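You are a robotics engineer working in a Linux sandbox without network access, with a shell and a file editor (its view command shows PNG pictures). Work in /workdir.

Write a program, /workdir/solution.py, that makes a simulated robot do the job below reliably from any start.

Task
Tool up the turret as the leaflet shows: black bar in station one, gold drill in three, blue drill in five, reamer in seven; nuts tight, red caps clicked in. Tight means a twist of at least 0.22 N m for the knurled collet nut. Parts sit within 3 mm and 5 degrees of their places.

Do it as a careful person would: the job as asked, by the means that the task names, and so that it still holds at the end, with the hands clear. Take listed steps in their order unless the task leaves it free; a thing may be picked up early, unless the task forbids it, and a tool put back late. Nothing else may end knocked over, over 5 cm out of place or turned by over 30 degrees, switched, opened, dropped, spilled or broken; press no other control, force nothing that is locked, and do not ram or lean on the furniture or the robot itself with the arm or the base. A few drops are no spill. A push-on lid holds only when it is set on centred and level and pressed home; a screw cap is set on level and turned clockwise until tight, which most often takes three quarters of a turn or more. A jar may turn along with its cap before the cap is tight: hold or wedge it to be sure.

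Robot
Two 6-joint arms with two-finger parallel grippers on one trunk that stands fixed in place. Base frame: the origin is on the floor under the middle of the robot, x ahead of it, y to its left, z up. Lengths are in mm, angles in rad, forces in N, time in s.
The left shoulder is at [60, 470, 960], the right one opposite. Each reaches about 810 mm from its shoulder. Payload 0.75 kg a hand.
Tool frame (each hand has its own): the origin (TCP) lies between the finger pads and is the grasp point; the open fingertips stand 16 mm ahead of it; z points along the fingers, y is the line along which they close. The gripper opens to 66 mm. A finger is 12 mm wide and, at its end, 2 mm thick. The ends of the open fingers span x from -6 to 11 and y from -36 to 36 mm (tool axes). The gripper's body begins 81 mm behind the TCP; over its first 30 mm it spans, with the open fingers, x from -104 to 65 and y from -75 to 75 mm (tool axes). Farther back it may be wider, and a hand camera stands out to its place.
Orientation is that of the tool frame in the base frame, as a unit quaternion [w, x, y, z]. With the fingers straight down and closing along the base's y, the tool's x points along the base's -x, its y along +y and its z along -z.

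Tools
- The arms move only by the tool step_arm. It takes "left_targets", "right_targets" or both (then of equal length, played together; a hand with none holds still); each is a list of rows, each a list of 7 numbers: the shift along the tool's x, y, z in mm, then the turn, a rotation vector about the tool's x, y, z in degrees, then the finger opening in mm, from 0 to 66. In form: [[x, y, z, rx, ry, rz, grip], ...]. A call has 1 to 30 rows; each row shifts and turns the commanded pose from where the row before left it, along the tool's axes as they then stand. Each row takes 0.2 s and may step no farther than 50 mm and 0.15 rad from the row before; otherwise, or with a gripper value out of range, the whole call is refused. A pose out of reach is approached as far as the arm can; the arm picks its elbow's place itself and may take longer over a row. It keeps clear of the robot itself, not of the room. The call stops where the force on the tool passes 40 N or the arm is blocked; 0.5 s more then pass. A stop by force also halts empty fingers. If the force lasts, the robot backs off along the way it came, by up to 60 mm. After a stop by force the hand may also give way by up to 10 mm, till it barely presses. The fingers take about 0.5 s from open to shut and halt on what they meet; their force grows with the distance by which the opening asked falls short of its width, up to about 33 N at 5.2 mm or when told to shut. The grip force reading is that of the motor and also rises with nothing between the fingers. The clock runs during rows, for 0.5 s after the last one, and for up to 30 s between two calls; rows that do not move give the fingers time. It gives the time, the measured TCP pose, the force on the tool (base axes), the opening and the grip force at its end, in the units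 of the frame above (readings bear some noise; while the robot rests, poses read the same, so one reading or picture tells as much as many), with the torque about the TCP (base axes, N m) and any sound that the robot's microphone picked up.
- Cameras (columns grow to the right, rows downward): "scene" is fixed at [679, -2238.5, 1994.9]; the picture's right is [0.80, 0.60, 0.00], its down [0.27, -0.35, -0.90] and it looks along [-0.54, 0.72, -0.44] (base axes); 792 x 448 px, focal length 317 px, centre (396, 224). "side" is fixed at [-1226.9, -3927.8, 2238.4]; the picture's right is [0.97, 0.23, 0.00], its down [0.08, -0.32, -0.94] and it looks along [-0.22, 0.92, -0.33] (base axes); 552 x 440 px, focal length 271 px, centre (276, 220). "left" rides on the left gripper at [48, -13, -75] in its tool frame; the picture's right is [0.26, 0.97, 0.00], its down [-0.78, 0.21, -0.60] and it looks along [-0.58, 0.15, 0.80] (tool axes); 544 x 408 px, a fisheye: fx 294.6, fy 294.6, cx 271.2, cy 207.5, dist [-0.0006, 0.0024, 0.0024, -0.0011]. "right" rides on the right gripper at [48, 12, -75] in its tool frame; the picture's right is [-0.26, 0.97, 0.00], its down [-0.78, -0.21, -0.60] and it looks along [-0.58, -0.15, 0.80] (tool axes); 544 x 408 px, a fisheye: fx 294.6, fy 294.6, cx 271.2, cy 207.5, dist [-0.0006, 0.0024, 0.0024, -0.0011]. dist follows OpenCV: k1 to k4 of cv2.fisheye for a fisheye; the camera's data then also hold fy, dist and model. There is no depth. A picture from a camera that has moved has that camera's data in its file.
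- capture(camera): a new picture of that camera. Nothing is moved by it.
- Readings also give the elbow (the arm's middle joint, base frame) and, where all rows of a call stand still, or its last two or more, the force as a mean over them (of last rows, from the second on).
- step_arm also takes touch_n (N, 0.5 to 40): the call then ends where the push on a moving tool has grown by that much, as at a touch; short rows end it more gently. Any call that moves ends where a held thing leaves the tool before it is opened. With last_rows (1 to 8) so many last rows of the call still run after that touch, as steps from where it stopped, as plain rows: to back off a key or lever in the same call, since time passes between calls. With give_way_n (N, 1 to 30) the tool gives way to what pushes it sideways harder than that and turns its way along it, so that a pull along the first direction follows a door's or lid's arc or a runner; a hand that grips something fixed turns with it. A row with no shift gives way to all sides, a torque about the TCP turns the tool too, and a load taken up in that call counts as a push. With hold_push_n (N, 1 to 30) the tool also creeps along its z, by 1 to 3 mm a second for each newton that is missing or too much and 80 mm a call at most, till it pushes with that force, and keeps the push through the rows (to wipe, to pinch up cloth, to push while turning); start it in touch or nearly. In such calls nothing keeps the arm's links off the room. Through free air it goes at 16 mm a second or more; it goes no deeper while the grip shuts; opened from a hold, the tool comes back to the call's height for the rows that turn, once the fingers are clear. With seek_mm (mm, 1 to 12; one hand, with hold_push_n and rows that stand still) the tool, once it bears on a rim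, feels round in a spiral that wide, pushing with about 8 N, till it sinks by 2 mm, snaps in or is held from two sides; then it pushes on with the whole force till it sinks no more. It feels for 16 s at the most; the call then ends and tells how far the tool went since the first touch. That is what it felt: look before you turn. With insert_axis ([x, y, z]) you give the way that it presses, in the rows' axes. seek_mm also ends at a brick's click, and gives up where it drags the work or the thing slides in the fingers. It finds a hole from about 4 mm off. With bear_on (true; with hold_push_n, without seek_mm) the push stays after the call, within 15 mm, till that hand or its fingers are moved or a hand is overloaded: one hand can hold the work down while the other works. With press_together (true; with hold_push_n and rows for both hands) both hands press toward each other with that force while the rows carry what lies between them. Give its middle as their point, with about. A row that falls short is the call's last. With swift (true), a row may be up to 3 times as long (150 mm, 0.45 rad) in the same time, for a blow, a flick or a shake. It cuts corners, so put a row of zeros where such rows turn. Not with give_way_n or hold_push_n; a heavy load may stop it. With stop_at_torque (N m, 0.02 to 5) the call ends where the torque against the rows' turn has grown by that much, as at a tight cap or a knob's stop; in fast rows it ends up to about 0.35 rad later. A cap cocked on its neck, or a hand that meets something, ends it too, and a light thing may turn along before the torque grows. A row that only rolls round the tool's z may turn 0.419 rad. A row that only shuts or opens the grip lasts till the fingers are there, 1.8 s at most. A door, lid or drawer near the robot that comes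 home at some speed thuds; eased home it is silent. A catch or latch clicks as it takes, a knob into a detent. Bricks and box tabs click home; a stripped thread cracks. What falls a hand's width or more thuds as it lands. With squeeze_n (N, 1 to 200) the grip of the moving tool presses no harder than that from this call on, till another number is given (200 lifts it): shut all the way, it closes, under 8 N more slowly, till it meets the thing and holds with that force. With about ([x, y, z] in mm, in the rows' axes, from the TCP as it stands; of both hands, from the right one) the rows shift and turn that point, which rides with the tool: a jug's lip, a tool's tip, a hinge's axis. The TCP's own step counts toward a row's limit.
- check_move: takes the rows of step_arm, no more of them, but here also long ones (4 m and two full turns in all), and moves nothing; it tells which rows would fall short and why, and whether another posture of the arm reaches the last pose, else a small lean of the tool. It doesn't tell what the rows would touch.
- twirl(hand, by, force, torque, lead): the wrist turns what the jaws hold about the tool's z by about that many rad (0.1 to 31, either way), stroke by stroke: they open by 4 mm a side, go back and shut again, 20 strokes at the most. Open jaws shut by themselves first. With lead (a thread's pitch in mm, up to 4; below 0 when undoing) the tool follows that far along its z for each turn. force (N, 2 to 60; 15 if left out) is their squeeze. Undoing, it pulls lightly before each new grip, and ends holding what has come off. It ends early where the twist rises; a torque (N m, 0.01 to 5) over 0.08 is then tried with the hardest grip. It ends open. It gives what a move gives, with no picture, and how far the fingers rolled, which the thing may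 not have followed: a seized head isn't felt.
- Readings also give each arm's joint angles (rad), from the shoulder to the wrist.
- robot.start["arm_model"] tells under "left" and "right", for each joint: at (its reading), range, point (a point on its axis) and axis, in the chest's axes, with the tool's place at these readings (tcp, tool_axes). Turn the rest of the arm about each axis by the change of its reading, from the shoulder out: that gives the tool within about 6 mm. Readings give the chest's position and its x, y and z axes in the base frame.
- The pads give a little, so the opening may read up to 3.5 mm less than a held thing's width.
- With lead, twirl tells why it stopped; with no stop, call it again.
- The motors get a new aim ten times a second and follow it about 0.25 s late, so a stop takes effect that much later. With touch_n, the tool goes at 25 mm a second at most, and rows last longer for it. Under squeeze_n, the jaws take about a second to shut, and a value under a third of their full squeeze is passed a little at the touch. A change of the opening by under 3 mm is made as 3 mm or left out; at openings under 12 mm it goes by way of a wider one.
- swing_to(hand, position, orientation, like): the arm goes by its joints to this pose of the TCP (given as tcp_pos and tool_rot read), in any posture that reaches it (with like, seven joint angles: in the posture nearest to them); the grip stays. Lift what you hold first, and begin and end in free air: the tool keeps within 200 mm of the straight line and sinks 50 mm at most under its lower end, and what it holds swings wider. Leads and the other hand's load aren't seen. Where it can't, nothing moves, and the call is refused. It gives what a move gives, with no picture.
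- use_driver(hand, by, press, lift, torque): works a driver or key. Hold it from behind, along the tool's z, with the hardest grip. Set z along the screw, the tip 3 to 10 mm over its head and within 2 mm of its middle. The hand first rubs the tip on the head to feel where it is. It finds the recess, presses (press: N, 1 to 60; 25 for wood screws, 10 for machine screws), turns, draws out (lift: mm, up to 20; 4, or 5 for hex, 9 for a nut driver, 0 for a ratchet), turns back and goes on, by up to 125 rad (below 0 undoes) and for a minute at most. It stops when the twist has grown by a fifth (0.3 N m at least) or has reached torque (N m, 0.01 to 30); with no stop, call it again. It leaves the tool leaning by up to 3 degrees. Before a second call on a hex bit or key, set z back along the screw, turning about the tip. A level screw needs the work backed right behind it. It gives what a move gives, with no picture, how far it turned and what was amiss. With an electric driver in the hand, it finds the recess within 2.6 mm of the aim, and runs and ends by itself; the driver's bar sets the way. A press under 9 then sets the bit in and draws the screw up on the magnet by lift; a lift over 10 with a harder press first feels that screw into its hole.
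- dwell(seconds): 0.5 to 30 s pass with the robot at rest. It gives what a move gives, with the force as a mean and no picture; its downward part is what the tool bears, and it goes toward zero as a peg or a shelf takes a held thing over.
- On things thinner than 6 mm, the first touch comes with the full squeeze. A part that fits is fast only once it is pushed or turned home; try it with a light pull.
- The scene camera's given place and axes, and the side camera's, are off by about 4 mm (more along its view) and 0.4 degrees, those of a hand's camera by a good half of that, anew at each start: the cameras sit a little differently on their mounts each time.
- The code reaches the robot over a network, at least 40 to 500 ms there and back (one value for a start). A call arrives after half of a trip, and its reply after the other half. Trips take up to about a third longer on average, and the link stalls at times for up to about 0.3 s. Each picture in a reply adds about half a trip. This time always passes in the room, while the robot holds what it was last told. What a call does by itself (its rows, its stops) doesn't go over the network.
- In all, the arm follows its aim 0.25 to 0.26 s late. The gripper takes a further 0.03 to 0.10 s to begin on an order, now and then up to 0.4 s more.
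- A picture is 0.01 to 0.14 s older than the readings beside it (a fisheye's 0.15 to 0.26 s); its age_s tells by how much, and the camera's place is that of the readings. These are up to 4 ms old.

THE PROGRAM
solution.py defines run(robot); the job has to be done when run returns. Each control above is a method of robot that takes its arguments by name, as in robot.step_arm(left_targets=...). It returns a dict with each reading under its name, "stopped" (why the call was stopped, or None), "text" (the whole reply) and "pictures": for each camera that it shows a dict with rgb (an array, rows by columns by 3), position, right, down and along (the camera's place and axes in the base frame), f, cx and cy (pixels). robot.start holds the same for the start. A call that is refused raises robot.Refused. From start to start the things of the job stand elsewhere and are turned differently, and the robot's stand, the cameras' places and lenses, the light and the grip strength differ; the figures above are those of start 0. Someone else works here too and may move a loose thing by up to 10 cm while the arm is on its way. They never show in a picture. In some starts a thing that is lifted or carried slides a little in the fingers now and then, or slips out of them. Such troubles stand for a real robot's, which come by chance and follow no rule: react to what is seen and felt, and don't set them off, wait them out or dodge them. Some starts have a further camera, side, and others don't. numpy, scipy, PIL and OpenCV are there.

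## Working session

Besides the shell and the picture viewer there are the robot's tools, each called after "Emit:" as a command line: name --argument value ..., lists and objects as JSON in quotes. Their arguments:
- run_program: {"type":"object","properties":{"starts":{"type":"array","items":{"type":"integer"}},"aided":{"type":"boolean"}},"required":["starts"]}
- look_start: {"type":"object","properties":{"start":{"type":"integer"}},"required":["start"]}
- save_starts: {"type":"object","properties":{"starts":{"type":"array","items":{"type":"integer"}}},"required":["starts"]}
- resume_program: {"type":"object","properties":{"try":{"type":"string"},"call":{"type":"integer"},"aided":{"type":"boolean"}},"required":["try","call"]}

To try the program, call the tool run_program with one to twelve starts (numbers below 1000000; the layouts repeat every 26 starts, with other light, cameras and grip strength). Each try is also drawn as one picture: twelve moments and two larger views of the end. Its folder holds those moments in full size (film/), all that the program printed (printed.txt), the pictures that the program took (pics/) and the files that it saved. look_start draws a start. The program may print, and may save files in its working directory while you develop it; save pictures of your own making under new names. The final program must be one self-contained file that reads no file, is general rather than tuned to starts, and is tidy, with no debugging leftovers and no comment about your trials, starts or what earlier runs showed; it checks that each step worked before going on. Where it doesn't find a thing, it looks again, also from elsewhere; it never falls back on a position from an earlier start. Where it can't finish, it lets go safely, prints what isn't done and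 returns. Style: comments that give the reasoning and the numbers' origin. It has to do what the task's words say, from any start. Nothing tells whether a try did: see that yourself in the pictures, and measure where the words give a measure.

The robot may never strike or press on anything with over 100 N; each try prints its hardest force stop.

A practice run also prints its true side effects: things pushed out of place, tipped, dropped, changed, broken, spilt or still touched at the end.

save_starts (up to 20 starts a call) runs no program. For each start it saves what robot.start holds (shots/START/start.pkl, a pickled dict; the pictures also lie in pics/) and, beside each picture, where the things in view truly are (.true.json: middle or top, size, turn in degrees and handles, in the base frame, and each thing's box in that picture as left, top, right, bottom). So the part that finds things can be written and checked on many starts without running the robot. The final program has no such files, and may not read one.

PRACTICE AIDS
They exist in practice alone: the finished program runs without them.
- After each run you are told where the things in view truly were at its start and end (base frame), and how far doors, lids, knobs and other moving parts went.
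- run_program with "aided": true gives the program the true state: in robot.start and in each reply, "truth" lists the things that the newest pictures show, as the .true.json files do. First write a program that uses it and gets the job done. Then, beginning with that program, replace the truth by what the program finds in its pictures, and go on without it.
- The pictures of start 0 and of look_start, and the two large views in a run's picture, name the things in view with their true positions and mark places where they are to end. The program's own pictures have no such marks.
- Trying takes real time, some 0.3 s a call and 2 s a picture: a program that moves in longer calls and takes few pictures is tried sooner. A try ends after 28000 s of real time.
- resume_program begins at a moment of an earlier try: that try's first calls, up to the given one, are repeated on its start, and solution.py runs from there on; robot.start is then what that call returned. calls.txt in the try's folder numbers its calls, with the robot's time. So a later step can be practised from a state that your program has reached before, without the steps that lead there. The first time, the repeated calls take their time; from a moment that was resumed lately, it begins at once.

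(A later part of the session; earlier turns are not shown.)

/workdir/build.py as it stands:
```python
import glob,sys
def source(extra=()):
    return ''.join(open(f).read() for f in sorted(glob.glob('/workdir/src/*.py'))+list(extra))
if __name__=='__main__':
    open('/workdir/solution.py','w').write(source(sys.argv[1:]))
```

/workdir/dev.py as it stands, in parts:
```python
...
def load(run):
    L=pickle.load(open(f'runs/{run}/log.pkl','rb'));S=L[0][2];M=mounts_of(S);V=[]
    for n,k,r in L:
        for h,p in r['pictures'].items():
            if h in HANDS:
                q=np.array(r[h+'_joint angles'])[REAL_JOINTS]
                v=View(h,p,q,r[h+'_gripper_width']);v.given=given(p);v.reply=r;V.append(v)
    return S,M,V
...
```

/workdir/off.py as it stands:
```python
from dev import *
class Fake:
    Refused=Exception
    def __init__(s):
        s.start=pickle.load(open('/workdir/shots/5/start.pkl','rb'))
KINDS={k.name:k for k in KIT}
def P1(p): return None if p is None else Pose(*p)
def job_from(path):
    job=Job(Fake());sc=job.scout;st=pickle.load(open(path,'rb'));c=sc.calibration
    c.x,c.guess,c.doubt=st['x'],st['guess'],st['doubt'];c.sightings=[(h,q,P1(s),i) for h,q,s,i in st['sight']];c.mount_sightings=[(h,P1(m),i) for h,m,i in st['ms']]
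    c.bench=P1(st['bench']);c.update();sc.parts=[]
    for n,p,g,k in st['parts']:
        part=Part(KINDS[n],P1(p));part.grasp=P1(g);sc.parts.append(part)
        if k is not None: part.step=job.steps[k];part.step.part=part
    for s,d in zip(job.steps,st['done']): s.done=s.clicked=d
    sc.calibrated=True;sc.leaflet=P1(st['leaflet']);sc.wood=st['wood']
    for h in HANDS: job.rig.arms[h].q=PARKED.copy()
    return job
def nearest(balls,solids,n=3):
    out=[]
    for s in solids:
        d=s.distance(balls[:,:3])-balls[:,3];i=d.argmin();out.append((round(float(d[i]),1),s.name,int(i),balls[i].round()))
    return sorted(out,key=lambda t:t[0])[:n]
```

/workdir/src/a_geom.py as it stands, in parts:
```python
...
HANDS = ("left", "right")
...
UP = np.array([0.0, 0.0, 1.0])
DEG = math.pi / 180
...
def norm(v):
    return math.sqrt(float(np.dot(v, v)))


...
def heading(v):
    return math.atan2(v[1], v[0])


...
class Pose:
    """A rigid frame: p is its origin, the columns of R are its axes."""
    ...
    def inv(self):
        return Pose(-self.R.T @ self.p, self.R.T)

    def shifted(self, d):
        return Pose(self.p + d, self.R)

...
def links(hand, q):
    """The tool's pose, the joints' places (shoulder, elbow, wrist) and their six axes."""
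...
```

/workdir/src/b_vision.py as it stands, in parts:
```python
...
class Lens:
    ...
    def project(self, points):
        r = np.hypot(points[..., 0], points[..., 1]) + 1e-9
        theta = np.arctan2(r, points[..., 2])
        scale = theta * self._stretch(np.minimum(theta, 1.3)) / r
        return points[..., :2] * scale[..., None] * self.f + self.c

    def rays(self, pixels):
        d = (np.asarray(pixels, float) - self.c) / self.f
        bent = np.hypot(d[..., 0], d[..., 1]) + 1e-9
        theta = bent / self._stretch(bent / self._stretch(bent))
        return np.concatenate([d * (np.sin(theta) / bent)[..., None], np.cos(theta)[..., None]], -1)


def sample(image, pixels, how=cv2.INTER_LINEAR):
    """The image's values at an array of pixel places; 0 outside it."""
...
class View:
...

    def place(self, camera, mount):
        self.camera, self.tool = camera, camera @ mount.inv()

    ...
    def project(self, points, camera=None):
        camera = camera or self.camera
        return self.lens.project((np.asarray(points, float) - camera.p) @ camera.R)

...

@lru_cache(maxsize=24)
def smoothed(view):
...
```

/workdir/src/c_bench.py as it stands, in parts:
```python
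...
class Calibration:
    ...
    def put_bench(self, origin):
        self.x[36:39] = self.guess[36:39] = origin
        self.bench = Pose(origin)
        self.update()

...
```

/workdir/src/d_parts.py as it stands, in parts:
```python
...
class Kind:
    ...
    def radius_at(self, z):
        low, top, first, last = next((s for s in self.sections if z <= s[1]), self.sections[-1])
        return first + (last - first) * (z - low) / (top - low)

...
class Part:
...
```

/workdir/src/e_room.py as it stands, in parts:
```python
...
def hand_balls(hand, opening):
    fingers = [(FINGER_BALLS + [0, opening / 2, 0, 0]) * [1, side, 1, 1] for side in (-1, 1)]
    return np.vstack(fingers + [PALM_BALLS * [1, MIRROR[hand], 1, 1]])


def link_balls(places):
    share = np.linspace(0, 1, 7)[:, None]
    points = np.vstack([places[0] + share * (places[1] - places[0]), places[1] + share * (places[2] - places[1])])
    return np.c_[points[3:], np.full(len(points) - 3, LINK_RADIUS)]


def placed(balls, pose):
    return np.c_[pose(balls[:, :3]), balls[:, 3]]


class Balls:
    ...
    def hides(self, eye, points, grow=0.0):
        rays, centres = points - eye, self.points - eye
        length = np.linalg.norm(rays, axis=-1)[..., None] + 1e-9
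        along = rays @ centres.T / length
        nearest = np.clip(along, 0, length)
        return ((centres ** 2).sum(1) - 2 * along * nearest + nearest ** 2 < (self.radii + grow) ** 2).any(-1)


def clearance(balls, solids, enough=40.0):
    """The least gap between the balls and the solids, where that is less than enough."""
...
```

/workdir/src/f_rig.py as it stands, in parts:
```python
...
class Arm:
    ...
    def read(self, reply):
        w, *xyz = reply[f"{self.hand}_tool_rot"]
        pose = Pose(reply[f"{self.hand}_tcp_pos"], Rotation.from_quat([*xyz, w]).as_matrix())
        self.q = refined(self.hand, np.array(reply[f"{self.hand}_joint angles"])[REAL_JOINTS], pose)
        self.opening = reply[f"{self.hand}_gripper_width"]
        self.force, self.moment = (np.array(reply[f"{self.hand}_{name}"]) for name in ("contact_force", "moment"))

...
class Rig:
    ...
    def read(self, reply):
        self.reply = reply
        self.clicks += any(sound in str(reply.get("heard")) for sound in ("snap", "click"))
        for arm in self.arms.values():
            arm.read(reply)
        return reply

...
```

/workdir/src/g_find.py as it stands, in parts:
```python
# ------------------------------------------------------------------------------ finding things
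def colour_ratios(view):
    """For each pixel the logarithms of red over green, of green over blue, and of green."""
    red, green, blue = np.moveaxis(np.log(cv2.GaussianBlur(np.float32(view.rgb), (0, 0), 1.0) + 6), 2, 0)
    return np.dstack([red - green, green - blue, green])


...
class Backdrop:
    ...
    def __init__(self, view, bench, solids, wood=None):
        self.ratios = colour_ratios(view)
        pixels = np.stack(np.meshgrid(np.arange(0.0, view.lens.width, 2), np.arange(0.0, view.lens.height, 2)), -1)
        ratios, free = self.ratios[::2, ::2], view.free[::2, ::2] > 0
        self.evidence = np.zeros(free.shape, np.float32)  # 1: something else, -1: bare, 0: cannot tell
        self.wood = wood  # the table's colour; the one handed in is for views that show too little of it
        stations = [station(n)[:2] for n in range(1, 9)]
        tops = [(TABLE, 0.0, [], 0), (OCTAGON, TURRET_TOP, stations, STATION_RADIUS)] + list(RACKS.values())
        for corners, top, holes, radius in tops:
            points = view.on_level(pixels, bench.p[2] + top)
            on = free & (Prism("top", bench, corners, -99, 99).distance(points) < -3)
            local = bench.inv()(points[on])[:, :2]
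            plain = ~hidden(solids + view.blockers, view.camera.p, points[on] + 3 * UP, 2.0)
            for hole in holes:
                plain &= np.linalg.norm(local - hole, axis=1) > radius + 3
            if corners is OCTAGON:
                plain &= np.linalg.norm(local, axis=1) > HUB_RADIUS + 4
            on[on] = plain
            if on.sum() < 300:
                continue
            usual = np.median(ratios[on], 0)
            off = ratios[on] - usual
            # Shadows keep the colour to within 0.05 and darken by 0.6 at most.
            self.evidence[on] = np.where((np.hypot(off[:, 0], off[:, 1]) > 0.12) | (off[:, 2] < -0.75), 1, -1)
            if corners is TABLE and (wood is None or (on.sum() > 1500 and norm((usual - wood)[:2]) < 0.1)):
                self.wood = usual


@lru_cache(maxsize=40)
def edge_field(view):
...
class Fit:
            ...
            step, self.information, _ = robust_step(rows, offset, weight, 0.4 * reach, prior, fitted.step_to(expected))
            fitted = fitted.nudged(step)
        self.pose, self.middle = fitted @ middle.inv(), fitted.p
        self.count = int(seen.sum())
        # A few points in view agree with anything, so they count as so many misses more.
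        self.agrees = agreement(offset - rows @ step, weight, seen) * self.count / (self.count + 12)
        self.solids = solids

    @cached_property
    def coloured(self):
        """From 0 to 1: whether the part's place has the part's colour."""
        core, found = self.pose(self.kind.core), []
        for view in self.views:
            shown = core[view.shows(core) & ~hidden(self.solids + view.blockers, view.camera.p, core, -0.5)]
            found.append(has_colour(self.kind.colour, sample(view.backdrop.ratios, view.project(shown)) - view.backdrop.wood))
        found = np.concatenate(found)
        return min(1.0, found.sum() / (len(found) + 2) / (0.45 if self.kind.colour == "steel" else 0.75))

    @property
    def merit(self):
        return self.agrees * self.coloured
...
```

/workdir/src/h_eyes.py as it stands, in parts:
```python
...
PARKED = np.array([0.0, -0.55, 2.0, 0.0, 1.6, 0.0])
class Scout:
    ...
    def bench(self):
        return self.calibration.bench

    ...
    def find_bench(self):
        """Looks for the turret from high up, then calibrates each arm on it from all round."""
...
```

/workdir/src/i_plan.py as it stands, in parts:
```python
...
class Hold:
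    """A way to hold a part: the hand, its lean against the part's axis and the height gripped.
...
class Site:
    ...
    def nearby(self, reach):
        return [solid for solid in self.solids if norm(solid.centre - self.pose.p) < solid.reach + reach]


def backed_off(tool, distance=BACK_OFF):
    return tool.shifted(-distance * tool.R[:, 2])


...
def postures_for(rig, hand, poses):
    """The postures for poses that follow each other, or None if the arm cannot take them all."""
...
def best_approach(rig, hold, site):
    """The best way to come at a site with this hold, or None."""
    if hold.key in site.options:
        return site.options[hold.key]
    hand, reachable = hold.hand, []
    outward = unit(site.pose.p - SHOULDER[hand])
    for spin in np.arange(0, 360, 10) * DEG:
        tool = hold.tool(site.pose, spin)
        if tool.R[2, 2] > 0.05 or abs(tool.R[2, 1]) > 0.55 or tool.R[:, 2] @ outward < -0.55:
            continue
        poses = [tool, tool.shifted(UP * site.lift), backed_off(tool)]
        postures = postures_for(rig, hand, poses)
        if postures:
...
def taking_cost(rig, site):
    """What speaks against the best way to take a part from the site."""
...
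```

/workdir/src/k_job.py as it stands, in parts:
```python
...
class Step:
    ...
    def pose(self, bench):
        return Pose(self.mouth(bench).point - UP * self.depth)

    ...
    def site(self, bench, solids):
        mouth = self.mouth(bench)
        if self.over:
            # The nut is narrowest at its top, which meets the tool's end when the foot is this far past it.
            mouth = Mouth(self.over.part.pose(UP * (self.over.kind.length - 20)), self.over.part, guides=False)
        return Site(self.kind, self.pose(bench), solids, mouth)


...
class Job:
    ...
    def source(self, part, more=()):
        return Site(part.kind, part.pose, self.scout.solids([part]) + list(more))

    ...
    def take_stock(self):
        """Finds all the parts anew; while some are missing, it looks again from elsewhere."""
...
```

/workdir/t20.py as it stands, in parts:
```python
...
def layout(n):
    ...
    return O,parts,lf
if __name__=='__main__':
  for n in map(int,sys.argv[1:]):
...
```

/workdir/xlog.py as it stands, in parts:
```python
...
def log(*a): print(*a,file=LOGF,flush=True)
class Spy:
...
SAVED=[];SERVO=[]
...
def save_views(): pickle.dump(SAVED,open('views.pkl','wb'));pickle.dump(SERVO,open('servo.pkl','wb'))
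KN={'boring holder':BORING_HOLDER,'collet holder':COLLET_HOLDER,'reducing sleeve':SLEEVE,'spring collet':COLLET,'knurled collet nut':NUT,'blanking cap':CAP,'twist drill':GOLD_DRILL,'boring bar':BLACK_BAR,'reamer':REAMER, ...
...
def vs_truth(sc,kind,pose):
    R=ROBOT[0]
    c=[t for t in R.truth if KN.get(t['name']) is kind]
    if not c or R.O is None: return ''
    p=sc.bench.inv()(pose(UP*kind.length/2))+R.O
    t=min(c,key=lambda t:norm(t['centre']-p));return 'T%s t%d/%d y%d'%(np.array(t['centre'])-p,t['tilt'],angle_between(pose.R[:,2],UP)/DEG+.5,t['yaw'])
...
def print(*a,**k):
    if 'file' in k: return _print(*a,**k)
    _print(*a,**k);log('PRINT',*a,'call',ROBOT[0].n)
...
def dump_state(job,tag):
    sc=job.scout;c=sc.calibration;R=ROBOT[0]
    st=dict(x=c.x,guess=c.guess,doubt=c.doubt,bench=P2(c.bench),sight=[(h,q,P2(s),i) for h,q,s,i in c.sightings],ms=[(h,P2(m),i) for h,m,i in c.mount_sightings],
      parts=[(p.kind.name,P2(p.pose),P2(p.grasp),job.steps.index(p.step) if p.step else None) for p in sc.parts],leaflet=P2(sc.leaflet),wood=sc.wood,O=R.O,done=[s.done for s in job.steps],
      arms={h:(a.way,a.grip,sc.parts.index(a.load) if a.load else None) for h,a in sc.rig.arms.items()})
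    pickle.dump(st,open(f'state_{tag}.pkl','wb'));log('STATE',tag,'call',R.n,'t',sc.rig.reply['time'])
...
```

```bash
cd /workdir && cat > why.py <<'E'
from off import *
from t20 import layout
def setup(n):
    O,parts,lf=layout(n);job=Job(Fake());sc=job.scout;c=sc.calibration;c.put_bench(O);c.sightings=[1]
    sc.parts=[Part(KINDS[p.kind.name],Pose(p.pose.p,p.pose.R)) for p in parts];sc.leaflet=Pose(lf.p,lf.R)
    for h in HANDS: job.rig.arms[h].q=PARKED.copy()
    return job
def why(rig,site,top=5,extra=8,leans=range(-150,151,5),lift=True):
    out=[];solids=site.nearby(330)
    for hand in HANDS:
      for lean in leans:
        for height in site.kind.grips:
          hold=Hold(hand,lean*DEG,height);own=hand_balls(hand,2*site.kind.radius_at(height)+extra)
          for spin in np.arange(0,360,5)*DEG:
            tool=hold.tool(site.pose,spin)
            if tool.R[2,2]>.05 or abs(tool.R[2,1])>.55: continue
            P=postures_for(rig,hand,[tool,tool.shifted(UP*site.lift),backed_off(tool)])
            if not P: continue
            swept=[tool.shifted(6*UP),backed_off(tool,21),backed_off(tool),tool.shifted(UP*site.lift/2),tool.shifted(UP*site.lift)]
            b=np.vstack([placed(own,p) for p in swept]+[link_balls(links(hand,P[0])[1])])
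            g=min(clearance(b,solids,10),clearance(placed(own,tool),solids,10)+.5)
            out.append((g,hand,lean,height,round(spin/DEG),round(min(q[2] for q in P),2),round(max(map(strain,P)),1),np.vstack([b,placed(own,tool)]),len(own)))
    out.sort(key=lambda o:-o[0])
    for o in out[:top]:
        n=nearest(o[7],solids,1)[0];print('    gap %.1f'%o[0],o[1:7],n[1],'ball',n[2]%o[8],'pose',n[2]//o[8])
    print('   ',len(out),'reachable')
if __name__=='__main__':
  for a in sys.argv[1:]:
    n,x,y=map(int,a.split(','));job=setup(n);B=job.scout.bench
    p=min(job.loose,key=lambda p:norm((B.inv()(p.middle)-[x,y,0])[:2]));print(n,B.p,p.kind.name,B.inv()(p.middle),p.pose.R[:,2],'leaflet',job.scout.leaflet.p,heading(job.scout.leaflet.R[:,0])/DEG)
    s=job.source(p);print('    cost',taking_cost(job.rig,s),'lift',s.lift);why(job.rig,s)
E
export OMP_NUM_THREADS=1 OPENBLAS_NUM_THREADS=1; python3 why.py 2,1,137 7,137,-174 7,152,-53 9,165,-58 > v/dry1.txt & python3 why.py 10,142,32 13,112,116 19,237,245 3,190,-210 > v/dry2.txt; wait; cat v/dry1.txt v/dry2.txt
```

```text
2 [ 495. -130.  740.] collet nut [  1.  137.   12.9] [0. 0. 1.] leaflet [230.   0.   0.] 0.0
    cost inf lift 82.0
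    gap 0.2 ('left', 20, 15, 270, np.float64(0.61), np.float64(4.1)) holder rack ball 44 pose 5
    gap -1.8 ('left', 20, 15, 275, np.float64(0.67), np.float64(3.4)) holder rack ball 83 pose 5
    gap -1.8 ('left', 20, 15, 265, np.float64(0.53), np.float64(5.9)) holder rack ball 43 pose 5
    gap -2.8 ('left', 25, 15, 270, np.float64(0.77), np.float64(2.6)) holder rack ball 44 pose 5
    gap -3.0 ('left', -20, 15, 90, np.float64(0.68), np.float64(3.4)) holder rack ball 71 pose 5
    1008 reachable
7 [495.  70. 740.] spring collet [ 137. -174.   19.] [0. 0. 1.] leaflet [230.   0.   0.] 0.0
    cost inf lift 22.0
    gap 0.2 ('right', 30, 36, 5, np.float64(0.64), np.float64(4.6)) gold drill ball 105 pose 3
    gap -0.7 ('right', 25, 36, 40, np.float64(0.57), np.float64(5.0)) gold drill ball 75 pose 2
    gap -5.0 ('right', -40, 36, 255, np.float64(0.72), np.float64(4.3)) black bar ball 92 pose 5
    gap -5.6 ('right', 25, 36, 35, np.float64(0.59), np.float64(4.8)) gold drill ball 105 pose 0
    gap -6.4 ('right', -25, 36, 220, np.float64(0.67), np.float64(4.3)) gold drill ball 23 pose 2
    337 reachable
7 [495.  70. 740.] reducing sleeve [152.  -53.   19.5] [0. 0. 1.] leaflet [230.   0.   0.] 0.0
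    cost inf lift 22.0
    gap -36.1 ('left', 60, 38.5, 310, np.float64(0.87), np.float64(7.1)) turret ball 117 pose 5
    gap -36.1 ('left', 60, 38.5, 335, np.float64(0.87), np.float64(7.1)) turret ball 117 pose 5
    gap -45.2 ('left', 65, 38.5, 310, np.float64(0.93), np.float64(7.2)) turret ball 117 pose 5
    gap -45.2 ('left', 65, 38.5, 335, np.float64(0.92), np.float64(7.1)) turret ball 117 pose 5
    gap -48.7 ('left', 70, 38.5, 315, np.float64(1.0), np.float64(7.5)) turret ball 106 pose 0
    14 reachable
9 [495.  20. 740.] reducing sleeve [165.  -58.   19.5] [0. 0. 1.] leaflet [230.   0.   0.] 0.0
    cost inf lift 22.0
    gap -6.1 ('right', 50, 38.5, 40, np.float64(0.75), np.float64(6.3)) turret ball 86 pose 5
    gap -8.5 ('right', 50, 38.5, 35, np.float64(0.75), np.float64(6.2)) turret ball 85 pose 5
    gap -11.7 ('right', -50, 38.5, 220, np.float64(0.79), np.float64(6.4)) tool rack ball 6 pose 6
    gap -14.5 ('right', 70, 38.5, 40, np.float64(1.03), np.float64(7.7)) turret ball 90 pose 5
    gap -16.3 ('right', -50, 38.5, 210, np.float64(0.79), np.float64(6.2)) turret ball 2 pose 6
    28 reachable
10 [495.  20. 740.] reducing sleeve [142.   32.   19.5] [0. 0. 1.] leaflet [230.   0.   0.] 0.0
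    cost inf lift 22.0
    gap -10.3 ('left', 40, 38.5, 340, np.float64(0.7), np.float64(4.2)) turret ball 43 pose 5
    gap -10.5 ('left', 40, 38.5, 335, np.float64(0.74), np.float64(3.6)) turret ball 42 pose 5
    gap -11.8 ('left', 40, 38.5, 330, np.float64(0.76), np.float64(3.5)) turret ball 42 pose 5
    gap -12.8 ('left', 40, 38.5, 325, np.float64(0.77), np.float64(3.4)) turret ball 42 pose 5
    gap -12.8 ('left', 45, 38.5, 330, np.float64(0.9), np.float64(4.3)) turret ball 43 pose 5
    158 reachable
13 [495.  20. 740.] collet holder [ 81. 133.  22.] [-0.84  0.43  0.34] leaflet [230.   0.   0.] 0.0
    cost inf lift 47.0
    gap -6.0 ('left', -70, 65, 180, np.float64(0.69), np.float64(2.7)) holder rack ball 67 pose 5
    gap -6.1 ('left', -30, 65, 165, np.float64(1.65), np.float64(6.5)) holder rack ball 67 pose 5
    gap -6.1 ('left', -35, 65, 165, np.float64(1.58), np.float64(4.4)) turret ball 31 pose 5
    gap -6.2 ('left', -55, 65, 175, np.float64(1.18), np.float64(0.1)) holder rack ball 67 pose 5
    gap -6.3 ('left', -25, 65, 165, np.float64(1.72), np.float64(7.2)) holder rack ball 67 pose 5
    590 reachable
19 [495. -30. 740.] collet nut [237.  245.   12.9] [0. 0. 1.] leaflet [230.   0.   0.] 0.0
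    cost inf lift 22.0
    gap -18.9 ('left', 45, 15, 330, np.float64(0.81), np.float64(5.2)) boring holder ball 35 pose 1
    gap -20.1 ('left', 50, 15, 355, np.float64(0.87), np.float64(5.4)) boring holder ball 104 pose 0
    gap -20.9 ('left', 50, 15, 330, np.float64(0.92), np.float64(7.0)) boring holder ball 35 pose 1
    gap -22.8 ('left', 55, 15, 0, np.float64(0.9), np.float64(5.3)) boring holder ball 106 pose 5
    gap -22.8 ('left', 55, 15, 355, np.float64(0.95), np.float64(6.0)) boring holder ball 107 pose 5
    63 reachable
3 [545.  20. 740.] reducing sleeve [ 190.  -210.    19.5] [0. 0. 1.] leaflet [230.   0.   0.] 0.0
    cost 20.194657544921444 lift 22.0
    gap 1.5 ('right', 50, 38.5, 40, np.float64(0.74), np.float64(5.5)) reamer ball 106 pose 2
    gap -1.3 ('right', 50, 38.5, 35, np.float64(0.8), np.float64(5.6)) gold drill ball 103 pose 1
    gap -7.2 ('right', 50, 38.5, 10, np.float64(0.8), np.float64(5.6)) gold drill ball 101 pose 2
    gap -7.3 ('right', 55, 38.5, 35, np.float64(0.9), np.float64(6.4)) black bar ball 101 pose 2
    gap -7.7 ('right', 50, 38.5, 30, np.float64(0.83), np.float64(6.0)) gold drill ball 103 pose 2
    68 reachable
```

```bash
cd /workdir && cat > ex20.py <<'E'
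def run(robot):
    R=Spy(robot);job=Job(R)
    try:
        job.scout.find_bench();log('bench',job.scout.bench.p,'call',R.n)
        job.take_stock();dump_state(job,'0')
        T={(t['name'],tuple(t['centre'])):t for d in SAVED for t in d['truth']};R.truth=list(T.values())
        worst=max((norm(np.array(min((t for t in R.truth if KN.get(t['name']) is p.kind),key=lambda t:norm(t['centre']-R.O-job.scout.bench.inv()(p.middle)))['centre'])-R.O-job.scout.bench.inv()(p.middle)),p.kind.name) for p in job.scout.parts)
        print('parts',len(job.scout.parts),'worst',worst,'views',len(SAVED))
        for p in job.scout.parts: log('  ',p.kind.name,job.scout.bench.inv()(p.middle),vs_truth(job.scout,p.kind,p.pose))
    except Trouble as t: print('TROUBLE',t)
    finally: save_views()
E
python3 build.py xlog.py ex20.py && python3 - <<'E'
import pickle
S=pickle.load(open('/workdir/shots/5/start.pkl','rb'))
print({k:v for k,v in S['arm_model']['left'].items() if k in('range',)} if isinstance(S['arm_model']['left'],dict) else S['arm_model']['left'])
E
```

```text
{'range': [[-3.05433, 3.05433], [-1.81514, 1.22173], [0.0, 0.0], [0.03491, 3.10669], [-3.05433, 3.05433], [-1.8326, 2.19911], [-3.05433, 3.05433]]}
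```

Emit:
run_program --starts '[26,27,28,29,30,32,33,34,35,36,37,39]' --aided true

```text
start 26: the simulator could not run this start; take another

start 27: the simulator could not run this start; take another

start 28: the program did not end by itself; ended at 15 s after 6 calls; force stops 0; side effects: none; picture: runs/032_start28/film.png
truly, at the start (base frame, mm): boring holder middle [509.0, 272.0, 775.0], turned 137.0 degrees; reducing sleeve middle [382.0, -34.0, 759.0], turned -36.0 degrees; boring holder middle [332.0, 98.0, 775.0], turned -17.0 degrees; reducing sleeve middle [640.0, -283.0, 759.0], turned 115.0 degrees; collet holder middle [425.0, 275.0, 778.0], turned 110.0 degrees; spring collet middle [371.0, -624.0, 759.0], turned 98.0 degrees; collet holder middle [640.0, 41.0, 778.0], turned 20.0 degrees; spring collet middle [321.0, -215.0, 759.0], turned -5.0 degrees; twist drill middle [555.0, -322.0, 801.0], turned -90.0 degrees; boring bar middle [555.0, -377.0, 794.0], turned -90.0 degrees; knurled collet nut middle [324.0, -129.0, 753.0], turned -42.0 degrees; knurled collet nut middle [496.0, 7.0, 753.0], turned 62.0 degrees; blanking cap middle [452.0, -599.0, 754.0], turned 71.0 degrees; blanking cap middle [373.0, -226.0, 754.0], turned -40.0 degrees; blanking cap middle [623.0, -396.0, 754.0], turned 7.0 degrees; blanking cap middle [319.0, -511.0, 754.0], turned -50.0 degrees
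truly, at the end (base frame, mm): boring holder middle [509.0, 272.0, 775.0], turned 137.0 degrees; reducing sleeve middle [382.0, -34.0, 759.0], turned -36.0 degrees; boring holder middle [332.0, 98.0, 775.0], turned -17.0 degrees; reducing sleeve middle [640.0, -283.0, 759.0], turned 115.0 degrees; collet holder middle [425.0, 275.0, 778.0], turned 110.0 degrees; spring collet middle [371.0, -624.0, 759.0], turned 98.0 degrees; collet holder middle [640.0, 41.0, 778.0], turned 20.0 degrees; spring collet middle [321.0, -215.0, 759.0], turned -5.0 degrees; twist drill middle [555.0, -322.0, 801.0], turned -90.0 degrees; boring bar middle [555.0, -377.0, 794.0], turned -90.0 degrees; reamer middle [555.0, -432.0, 796.0], turned -90.0 degrees; short spot drill middle [555.0, -487.0, 785.0], turned -90.0 degrees; knurled collet nut middle [324.0, -129.0, 753.0], turned -42.0 degrees; knurled collet nut middle [496.0, 7.0, 753.0], turned 62.0 degrees; blanking cap middle [452.0, -599.0, 754.0], turned 71.0 degrees; blanking cap middle [373.0, -226.0, 754.0], turned -40.0 degrees

start 29: the simulator could not run this start; take another

start 30: the program ran to its end; ended at 118 s after 62 calls; force stops 0; side effects: none; picture: runs/032_start30/film.png
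truly, at the start (base frame, mm): boring holder middle [519.0, 326.0, 775.0], turned -127.0 degrees; reducing sleeve middle [297.0, -73.0, 759.0], turned 6.0 degrees; boring holder middle [591.0, 107.0, 775.0], turned 169.0 degrees; reducing sleeve middle [617.0, -398.0, 759.0], turned -12.0 degrees; collet holder middle [578.0, 27.0, 778.0], turned 60.0 degrees; spring collet middle [462.0, -215.0, 759.0], turned -105.0 degrees; collet holder middle [353.0, 299.0, 762.0], turned -151.0 degrees; spring collet middle [460.0, -407.0, 759.0], turned 136.0 degrees; twist drill middle [505.0, -273.0, 801.0], turned -90.0 degrees; boring bar middle [505.0, -327.0, 794.0], turned -90.0 degrees; reamer middle [505.0, -382.0, 796.0], turned -90.0 degrees; knurled collet nut middle [318.0, 198.0, 753.0], turned -4.0 degrees; knurled collet nut middle [282.0, 104.0, 753.0], turned -147.0 degrees; blanking cap middle [398.0, -564.0, 754.0], turned -117.0 degrees; blanking cap middle [292.0, -197.0, 754.0], turned 19.0 degrees; blanking cap middle [578.0, -246.0, 754.0], turned -41.0 degrees
truly, at the end (base frame, mm): boring holder middle [519.0, 326.0, 775.0], turned -127.0 degrees; reducing sleeve middle [297.0, -73.0, 759.0], turned 6.0 degrees; boring holder middle [591.0, 107.0, 775.0], turned 169.0 degrees; reducing sleeve middle [617.0, -398.0, 759.0], turned -12.0 degrees; collet holder middle [578.0, 27.0, 778.0], turned 60.0 degrees; spring collet middle [462.0, -215.0, 759.0], turned -105.0 degrees; collet holder middle [353.0, 299.0, 762.0], turned -151.0 degrees; spring collet middle [460.0, -407.0, 759.0], turned 136.0 degrees; twist drill middle [505.0, -273.0, 801.0], turned -90.0 degrees; boring bar middle [505.0, -327.0, 794.0], turned -90.0 degrees; reamer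 middle [505.0, -382.0, 796.0], turned -90.0 degrees; short spot drill middle [505.0, -438.0, 785.0], turned -90.0 degrees; knurled collet nut middle [318.0, 198.0, 753.0], turned -4.0 degrees; knurled collet nut middle [282.0, 104.0, 753.0], turned -147.0 degrees; blanking cap middle [398.0, -564.0, 754.0], turned -117.0 degrees; blanking cap middle [292.0, -197.0, 754.0], turned 19.0 degrees
parts 18 worst (2.0955800686422106, 'spring collet') views 28

start 32: the simulator could not run this start; take another

start 33: the simulator could not run this start; take another

start 34: the program did not end by itself; ended at 43 s after 18 calls; force stops 0; side effects: none; picture: runs/032_start34/film.png
truly, at the start (base frame, mm): boring holder middle [617.0, 421.0, 775.0], turned -55.0 degrees; reducing sleeve middle [426.0, -24.0, 759.0], turned -73.0 degrees; boring holder middle [586.0, 157.0, 775.0], turned 95.0 degrees; reducing sleeve middle [621.0, 94.0, 759.0], turned -108.0 degrees; collet holder middle [410.0, 468.0, 778.0], turned 118.0 degrees; spring collet middle [602.0, -269.0, 759.0], turned -115.0 degrees; collet holder middle [313.0, 297.0, 778.0], turned 130.0 degrees; spring collet middle [272.0, -212.0, 759.0], turned -70.0 degrees; twist drill middle [505.0, -72.0, 801.0], turned -90.0 degrees; boring bar middle [505.0, -127.0, 794.0], turned -90.0 degrees; reamer middle [505.0, -182.0, 796.0], turned -90.0 degrees; short spot drill middle [505.0, -237.0, 785.0], turned -90.0 degrees; knurled collet nut middle [511.0, 499.0, 753.0], turned -34.0 degrees; knurled collet nut middle [299.0, 380.0, 753.0], turned -53.0 degrees; blanking cap middle [297.0, 93.0, 754.0], turned 161.0 degrees; blanking cap middle [273.0, -9.0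, 754.0], turned 179.0 degrees
truly, at the end (base frame, mm): boring holder middle [617.0, 421.0, 775.0], turned -55.0 degrees; reducing sleeve middle [426.0, -24.0, 759.0], turned -73.0 degrees; boring holder middle [586.0, 157.0, 775.0], turned 95.0 degrees; reducing sleeve middle [621.0, 94.0, 759.0], turned -108.0 degrees; collet holder middle [410.0, 468.0, 778.0], turned 118.0 degrees; spring collet middle [602.0, -269.0, 759.0], turned -115.0 degrees; collet holder middle [313.0, 297.0, 778.0], turned 130.0 degrees; spring collet middle [272.0, -212.0, 759.0], turned -70.0 degrees; twist drill middle [505.0, -72.0, 801.0], turned -90.0 degrees; boring bar middle [505.0, -127.0, 794.0], turned -90.0 degrees; reamer middle [505.0, -182.0, 796.0], turned -90.0 degrees; short spot drill middle [505.0, -237.0, 785.0], turned -90.0 degrees; knurled collet nut middle [511.0, 499.0, 753.0], turned -34.0 degrees; knurled collet nut middle [299.0, 380.0, 753.0], turned -53.0 degrees; blanking cap middle [297.0, 93.0, 754.0], turned 161.0 degrees; blanking cap middle [273.0, -9.0, 754.0], turned 179.0 degrees

start 35: the simulator could not run this start; take another

start 36: the program did not end by itself; ended at 48 s after 23 calls; force stops 0; side effects: none; picture: runs/032_start36/film.png
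truly, at the start (base frame, mm): boring holder middle [478.0, 536.0, 763.0], turned -145.0 degrees; reducing sleeve middle [637.0, 52.0, 759.0], turned -59.0 degrees; boring holder middle [642.0, 184.0, 775.0], turned 87.0 degrees; reducing sleeve middle [743.0, -326.0, 759.0], turned -24.0 degrees; collet holder middle [723.0, 287.0, 778.0], turned -113.0 degrees; spring collet middle [454.0, -115.0, 759.0], turned 116.0 degrees; collet holder middle [539.0, 409.0, 778.0], turned -95.0 degrees; knurled collet nut middle [388.0, 299.0, 753.0], turned 67.0 degrees; knurled collet nut middle [725.0, 362.0, 753.0], turned -148.0 degrees; blanking cap middle [348.0, -97.0, 754.0], turned 77.0 degrees; blanking cap middle [406.0, -442.0, 754.0], turned 137.0 degrees
truly, at the end (base frame, mm): boring holder middle [478.0, 536.0, 763.0], turned -145.0 degrees; reducing sleeve middle [637.0, 52.0, 759.0], turned -59.0 degrees; boring holder middle [642.0, 184.0, 775.0], turned 87.0 degrees; reducing sleeve middle [743.0, -326.0, 759.0], turned -24.0 degrees; collet holder middle [723.0, 287.0, 778.0], turned -113.0 degrees; spring collet middle [454.0, -115.0, 759.0], turned 116.0 degrees; collet holder middle [539.0, 409.0, 778.0], turned -95.0 degrees; spring collet middle [654.0, -160.0, 759.0], turned 58.0 degrees; twist drill middle [555.0, -173.0, 801.0], turned -90.0 degrees; boring bar middle [555.0, -227.0, 794.0], turned -90.0 degrees; reamer middle [555.0, -282.0, 796.0], turned -90.0 degrees; short spot drill middle [555.0, -338.0, 785.0], turned -90.0 degrees; knurled collet nut middle [725.0, 362.0, 753.0], turned -148.0 degrees; blanking cap middle [348.0, -97.0, 754.0], turned 77.0 degrees; blanking cap middle [619.0, -251.0, 754.0], turned 4.0 degrees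; blanking cap middle [565.0, -429.0, 754.0], turned 91.0 degrees

start 37: the simulator could not run this start; take another

start 39: the simulator could not run this start; take another
```

```bash
cd /workdir; ls runs | tail -15; for s in 28 34 36 30; do echo == $s; tail -5 runs/032_start$s/printed.txt; tail -3 runs/032_start$s/calls.txt; ls runs/032_start$s; done; free -m; df -h /workdir /tmp | cat; ps aux --sort=-rss | head -8 | cut -c1-200; dmesg 2>/dev/null | tail -5
```

```text
029_start1
030_start5
031_start5
032_start26
032_start27
032_start28
032_start29
032_start30
032_start32
032_start33
032_start34
032_start35
032_start36
032_start37
032_start39
== 28
4 10.6 s capture
5 14.3 s step_arm
6 14.4 s capture
calls.txt
film
film.png
log.txt
pics
printed.txt
solution.py
== 34
16 38.7 s capture
17 42.9 s step_arm
18 43.0 s capture
calls.txt
film
film.png
log.txt
pics
printed.txt
solution.py
== 36
21 44.9 s capture
22 48.1 s step_arm
23 48.2 s capture
calls.txt
film
film.png
log.txt
pics
printed.txt
solution.py
== 30
parts 18 worst (2.0955800686422106, 'spring collet') views 28
60 114.4 s capture
61 117.2 s step_arm
62 117.4 s capture
calls.txt
film
film.png
log.txt
pics
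printed.txt
servo.pkl
solution.py
state_0.pkl
views.pkl
               total        used        free      shared  buff/cache   available
Mem:            3984         258        3815          13          69        3726
Swap:              0           0           0
Filesystem      Size  Used Avail Use% Mounted on
/dev/vda        252G  2.7G   79G   4% /
/dev/vda        252G  2.7G   79G   4% /
USER       PID %CPU %MEM    VSZ   RSS TTY      STAT START   TIME COMMAND
root         1  0.4  0.3  66332 13920 ?        S<Ll 16:17   0:57 /process_api --firecracker-init --addr 0.0.0.0:2024 --max-ws-buffer-size 32768 --block-local-connections --log-vsock-port 5002 --contro
agent    24374  0.0  0.1   7112  4232 ?        R    19:48   0:00 ps aux --sort=-rss
agent      445  0.0  0.0   6076  3312 ?        Ss   16:17   0:00 bash /dev/fd/3
agent    24353  0.0  0.0   6076  3304 ?        S    19:48   0:00 bash /dev/fd/3
agent    24376  0.0  0.0   7696  3144 ?        S    19:48   0:00 cut -c1-200
agent    24375  0.0  0.0   7696  3092 ?        S    19:48   0:00 head -8
```

```bash
cd /workdir && cat > ed.py <<'E'
def sub(f,a,b,n=1):
    f='/workdir/'+f;s=open(f).read();assert s.count(a)==n,(f,a,s.count(a));open(f,'w').write(s.replace(a,b))
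E
python3 - <<'E'
from ed import sub
sub('src/b_vision.py','@lru_cache(maxsize=24)','@lru_cache(maxsize=8)')
sub('src/g_find.py','@lru_cache(maxsize=40)','@lru_cache(maxsize=8)')
sub('src/g_find.py','''def colour_ratios(view):
    """For each pixel the logarithms of red over green, of green over blue, and of green."""
    red, green, blue = np.moveaxis(np.log(cv2.GaussianBlur(np.float32(view.rgb), (0, 0), 1.0) + 6), 2, 0)
    return np.dstack([red - green, green - blue, green])
''','''def colour_ratios(view, pixels):
    """At these pixels the logarithms of red over green, of green over blue, and of green."""
    red, green, blue = np.moveaxis(np.log(np.float32(sample(view.blurred, pixels)) + 6), -1, 0)
    return np.stack([red - green, green - blue, green], -1)
''')
sub('src/g_find.py','''        self.ratios = colour_ratios(view)
''','')
sub('src/g_find.py','ratios, free = self.ratios[::2, ::2], view.free','ratios, free = colour_ratios(view, pixels), view.free')
sub('src/g_find.py','sample(view.backdrop.ratios, view.project(shown))','colour_ratios(view, view.project(shown))')
sub('src/b_vision.py','''    def place(self, camera, mount):''','''    @cached_property
    def blurred(self):
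        return cv2.GaussianBlur(self.rgb, (0, 0), 1.0)

    def place(self, camera, mount):''')
sub('src/e_room.py','''        rays, centres = points - eye, self.points - eye
        length = np.linalg.norm(rays, axis=-1)[..., None] + 1e-9
        along = rays @ centres.T / length
        nearest = np.clip(along, 0, length)
        return ((centres ** 2).sum(1) - 2 * along * nearest + nearest ** 2 < (self.radii + grow) ** 2).any(-1)
''','''        rays, centres = (points - eye).reshape(-1, 3), self.points - eye
        length = np.linalg.norm(rays, axis=1)[:, None] + 1e-9

        def meets(some, middles, radii):
            along = rays[some] @ middles.T / length[some]
            nearest = np.clip(along, 0, length[some])
            return ((middles ** 2).sum(1) - 2 * along * nearest + nearest ** 2 < (radii + grow) ** 2).any(1)

        out = meets(slice(None), (self.centre - eye)[None], self.reach)
        close = np.flatnonzero(out)
        for some in np.array_split(close, len(close) // 1000 + 1):  # in pieces, to save memory
            out[some] = meets(some, centres, self.radii)
        return out.reshape(points.shape[:-1])
''')
E
export OMP_NUM_THREADS=1 OPENBLAS_NUM_THREADS=1; python3 t35.py
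```

```text
py 10 MB peak 10 now 0.0s
imports 81 MB peak 81 now 0.3s
views 114 MB peak 114 now 0.4s
turret 142 MB peak 132 now 0.5s
backdrop 159 MB peak 142 now 3.2s
leaflet 184 MB peak 144 now 7.5s
[217. -45.   0.]
loose 217 MB peak 197 now 17.9s
18
reamer [  60.4 -302.3   55. ]; gold drill [  60.  -192.4   60.3]; black bar [  60.4 -247.4   53.1]; blue drill [  60.3 -357.4   45.1]; reducing sleeve [ 172.1 -317.8   19.2]; boring holder [145.9 186.8  34.4]; boring holder [ 74.3 406.6  34.6]; red cap [ 168.9 -444.4   13.6]; red cap [ 133.  -166.1   13.7]; collet holder [133.3 106.8  37.8]; red cap [ -46.6 -484.2   13.9]; reducing sleeve [-148.1    6.5   19.4]; collet nut [-163.2  184.3   13.2]; collet nut [-127.2  278.3   12.7]; red cap [-152.7 -117.2   14.3]; spring collet [  15.5 -136.    19. ]; spring collet [  14.8 -326.9   18.7]; collet holder [-92.6 379.   21.9]; 
```

```bash
cd /workdir && python3 - <<'E'
from ed import sub
sub('ex20.py',"'views',len(SAVED))","'views',len(SAVED),'MB',__import__('resource').getrusage(0).ru_maxrss//1024,'cpu',round(time.process_time()))")
E
python3 build.py xlog.py ex20.py
```

```text
(no output)
```

Emit:
run_program --starts '[52,53,54,55]' --aided true

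```text
start 52: the simulator could not run this start; take another

start 53: the simulator could not run this start; take another

start 54: the simulator could not run this start; take another

start 55: the simulator could not run this start; take another
```

```bash
cd /workdir; grep -h STOCK runs/033_*/log.txt
```

```text
(no output)
```

```bash
cd /workdir && ls -la runs/033_* | head -40; free -m; ps aux --sort=-rss | head -6 | cut -c1-160; uptime
```

```text
runs/033_start52:
total 148
drwxr-xr-x  4 agent agent   4096 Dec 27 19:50 .
drwxr-xr-x 62 agent agent   4096 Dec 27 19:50 ..
drwxr-xr-x  2 agent agent   4096 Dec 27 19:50 .link
-rw-r--r--  1 agent agent      0 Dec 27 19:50 log.txt
drwxr-xr-x  2 agent agent   4096 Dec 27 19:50 pics
-rw-r--r--  1 agent agent      0 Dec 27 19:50 printed.txt
-rw-r--r--  1 agent agent 131243 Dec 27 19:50 solution.py

runs/033_start53:
total 148
drwxr-xr-x  4 agent agent   4096 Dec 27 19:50 .
drwxr-xr-x 62 agent agent   4096 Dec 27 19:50 ..
drwxr-xr-x  2 agent agent   4096 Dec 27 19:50 .link
-rw-r--r--  1 agent agent      0 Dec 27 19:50 log.txt
drwxr-xr-x  2 agent agent   4096 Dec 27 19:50 pics
-rw-r--r--  1 agent agent      0 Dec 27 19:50 printed.txt
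-rw-r--r--  1 agent agent 131243 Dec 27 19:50 solution.py

runs/033_start54:
total 148
drwxr-xr-x  4 agent agent   4096 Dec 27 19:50 .
drwxr-xr-x 62 agent agent   4096 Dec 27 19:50 ..
drwxr-xr-x  2 agent agent   4096 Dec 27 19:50 .link
-rw-r--r--  1 agent agent      0 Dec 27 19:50 log.txt
drwxr-xr-x  2 agent agent   4096 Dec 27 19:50 pics
-rw-r--r--  1 agent agent      0 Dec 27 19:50 printed.txt
-rw-r--r--  1 agent agent 131243 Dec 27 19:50 solution.py

runs/033_start55:
total 152
drwxr-xr-x  4 agent agent   4096 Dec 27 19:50 .
drwxr-xr-x 62 agent agent   4096 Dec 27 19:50 ..
drwxr-xr-x  2 agent agent   4096 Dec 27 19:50 .link
-rw-r--r--  1 agent agent     34 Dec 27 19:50 log.txt
drwxr-xr-x  2 agent agent   4096 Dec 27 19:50 pics
-rw-r--r--  1 agent agent      0 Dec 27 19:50 printed.txt
-rw-r--r--  1 agent agent 131243 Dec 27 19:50 solution.py
               total        used        free      shared  buff/cache   available
Mem:            3984         288        3781          13          77        3696
Swap:              0           0           0
USER       PID %CPU %MEM    VSZ   RSS TTY      STAT START   TIME COMMAND
root         1  0.4  0.3  69444 14728 ?        S<Ll 16:17   1:05 /process_api --firecracker-init --addr 0.0.0.0:2024 --max-ws-buffer-size 32768 --block-local-co
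agent    24801  0.0  0.1   7112  4236 ?        R    20:08   0:00 ps aux --sort=-rss
agent      445  0.0  0.0   6076  3568 ?        Ss   16:17   0:00 bash /dev/fd/3
agent    24795  0.0  0.0   6076  3304 ?        S    20:08   0:00 bash /dev/fd/3
 20:08:21 up  3:50,  0 users,  load average: 11.85, 11.93, 8.34
```

Emit:
run_program --starts '[2]' --aided true

```text
start 2: the simulator could not run this start; take another
```

```bash
cd /workdir; grep -h STOCK runs/034_*/log.txt
```

```text
(no output)
```

```bash
cd /workdir; uptime; free -m; ls runs | tail -20; ls -la runs/034_start2; cat runs/034_start2/log.txt | tail -20; wc -l src/*
```

```text
 21:04:49 up  4:46,  0 users,  load average: 1.22, 2.92, 3.37
               total        used        free      shared  buff/cache   available
Mem:            3984         251        3828          13          56        3732
Swap:              0           0           0
029_start1
030_start5
031_start5
032_start26
032_start27
032_start28
032_start29
032_start30
032_start32
032_start33
032_start34
032_start35
032_start36
032_start37
032_start39
033_start52
033_start53
033_start54
033_start55
034_start2
total 148
drwxr-xr-x  4 agent agent   4096 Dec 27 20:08 .
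drwxr-xr-x 63 agent agent   4096 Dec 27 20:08 ..
drwxr-xr-x  2 agent agent   4096 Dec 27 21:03 .link
-rw-r--r--  1 agent agent      0 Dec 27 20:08 log.txt
drwxr-xr-x  2 agent agent   4096 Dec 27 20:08 pics
-rw-r--r--  1 agent agent      0 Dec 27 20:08 printed.txt
-rw-r--r--  1 agent agent 131243 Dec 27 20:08 solution.py
   259 src/a_geom.py
   242 src/b_vision.py
   219 src/c_bench.py
   112 src/d_parts.py
    92 src/e_room.py
   247 src/f_rig.py
   265 src/g_find.py
   212 src/h_eyes.py
   241 src/i_plan.py
   393 src/j_hands.py
   272 src/k_job.py
  2554 total
```

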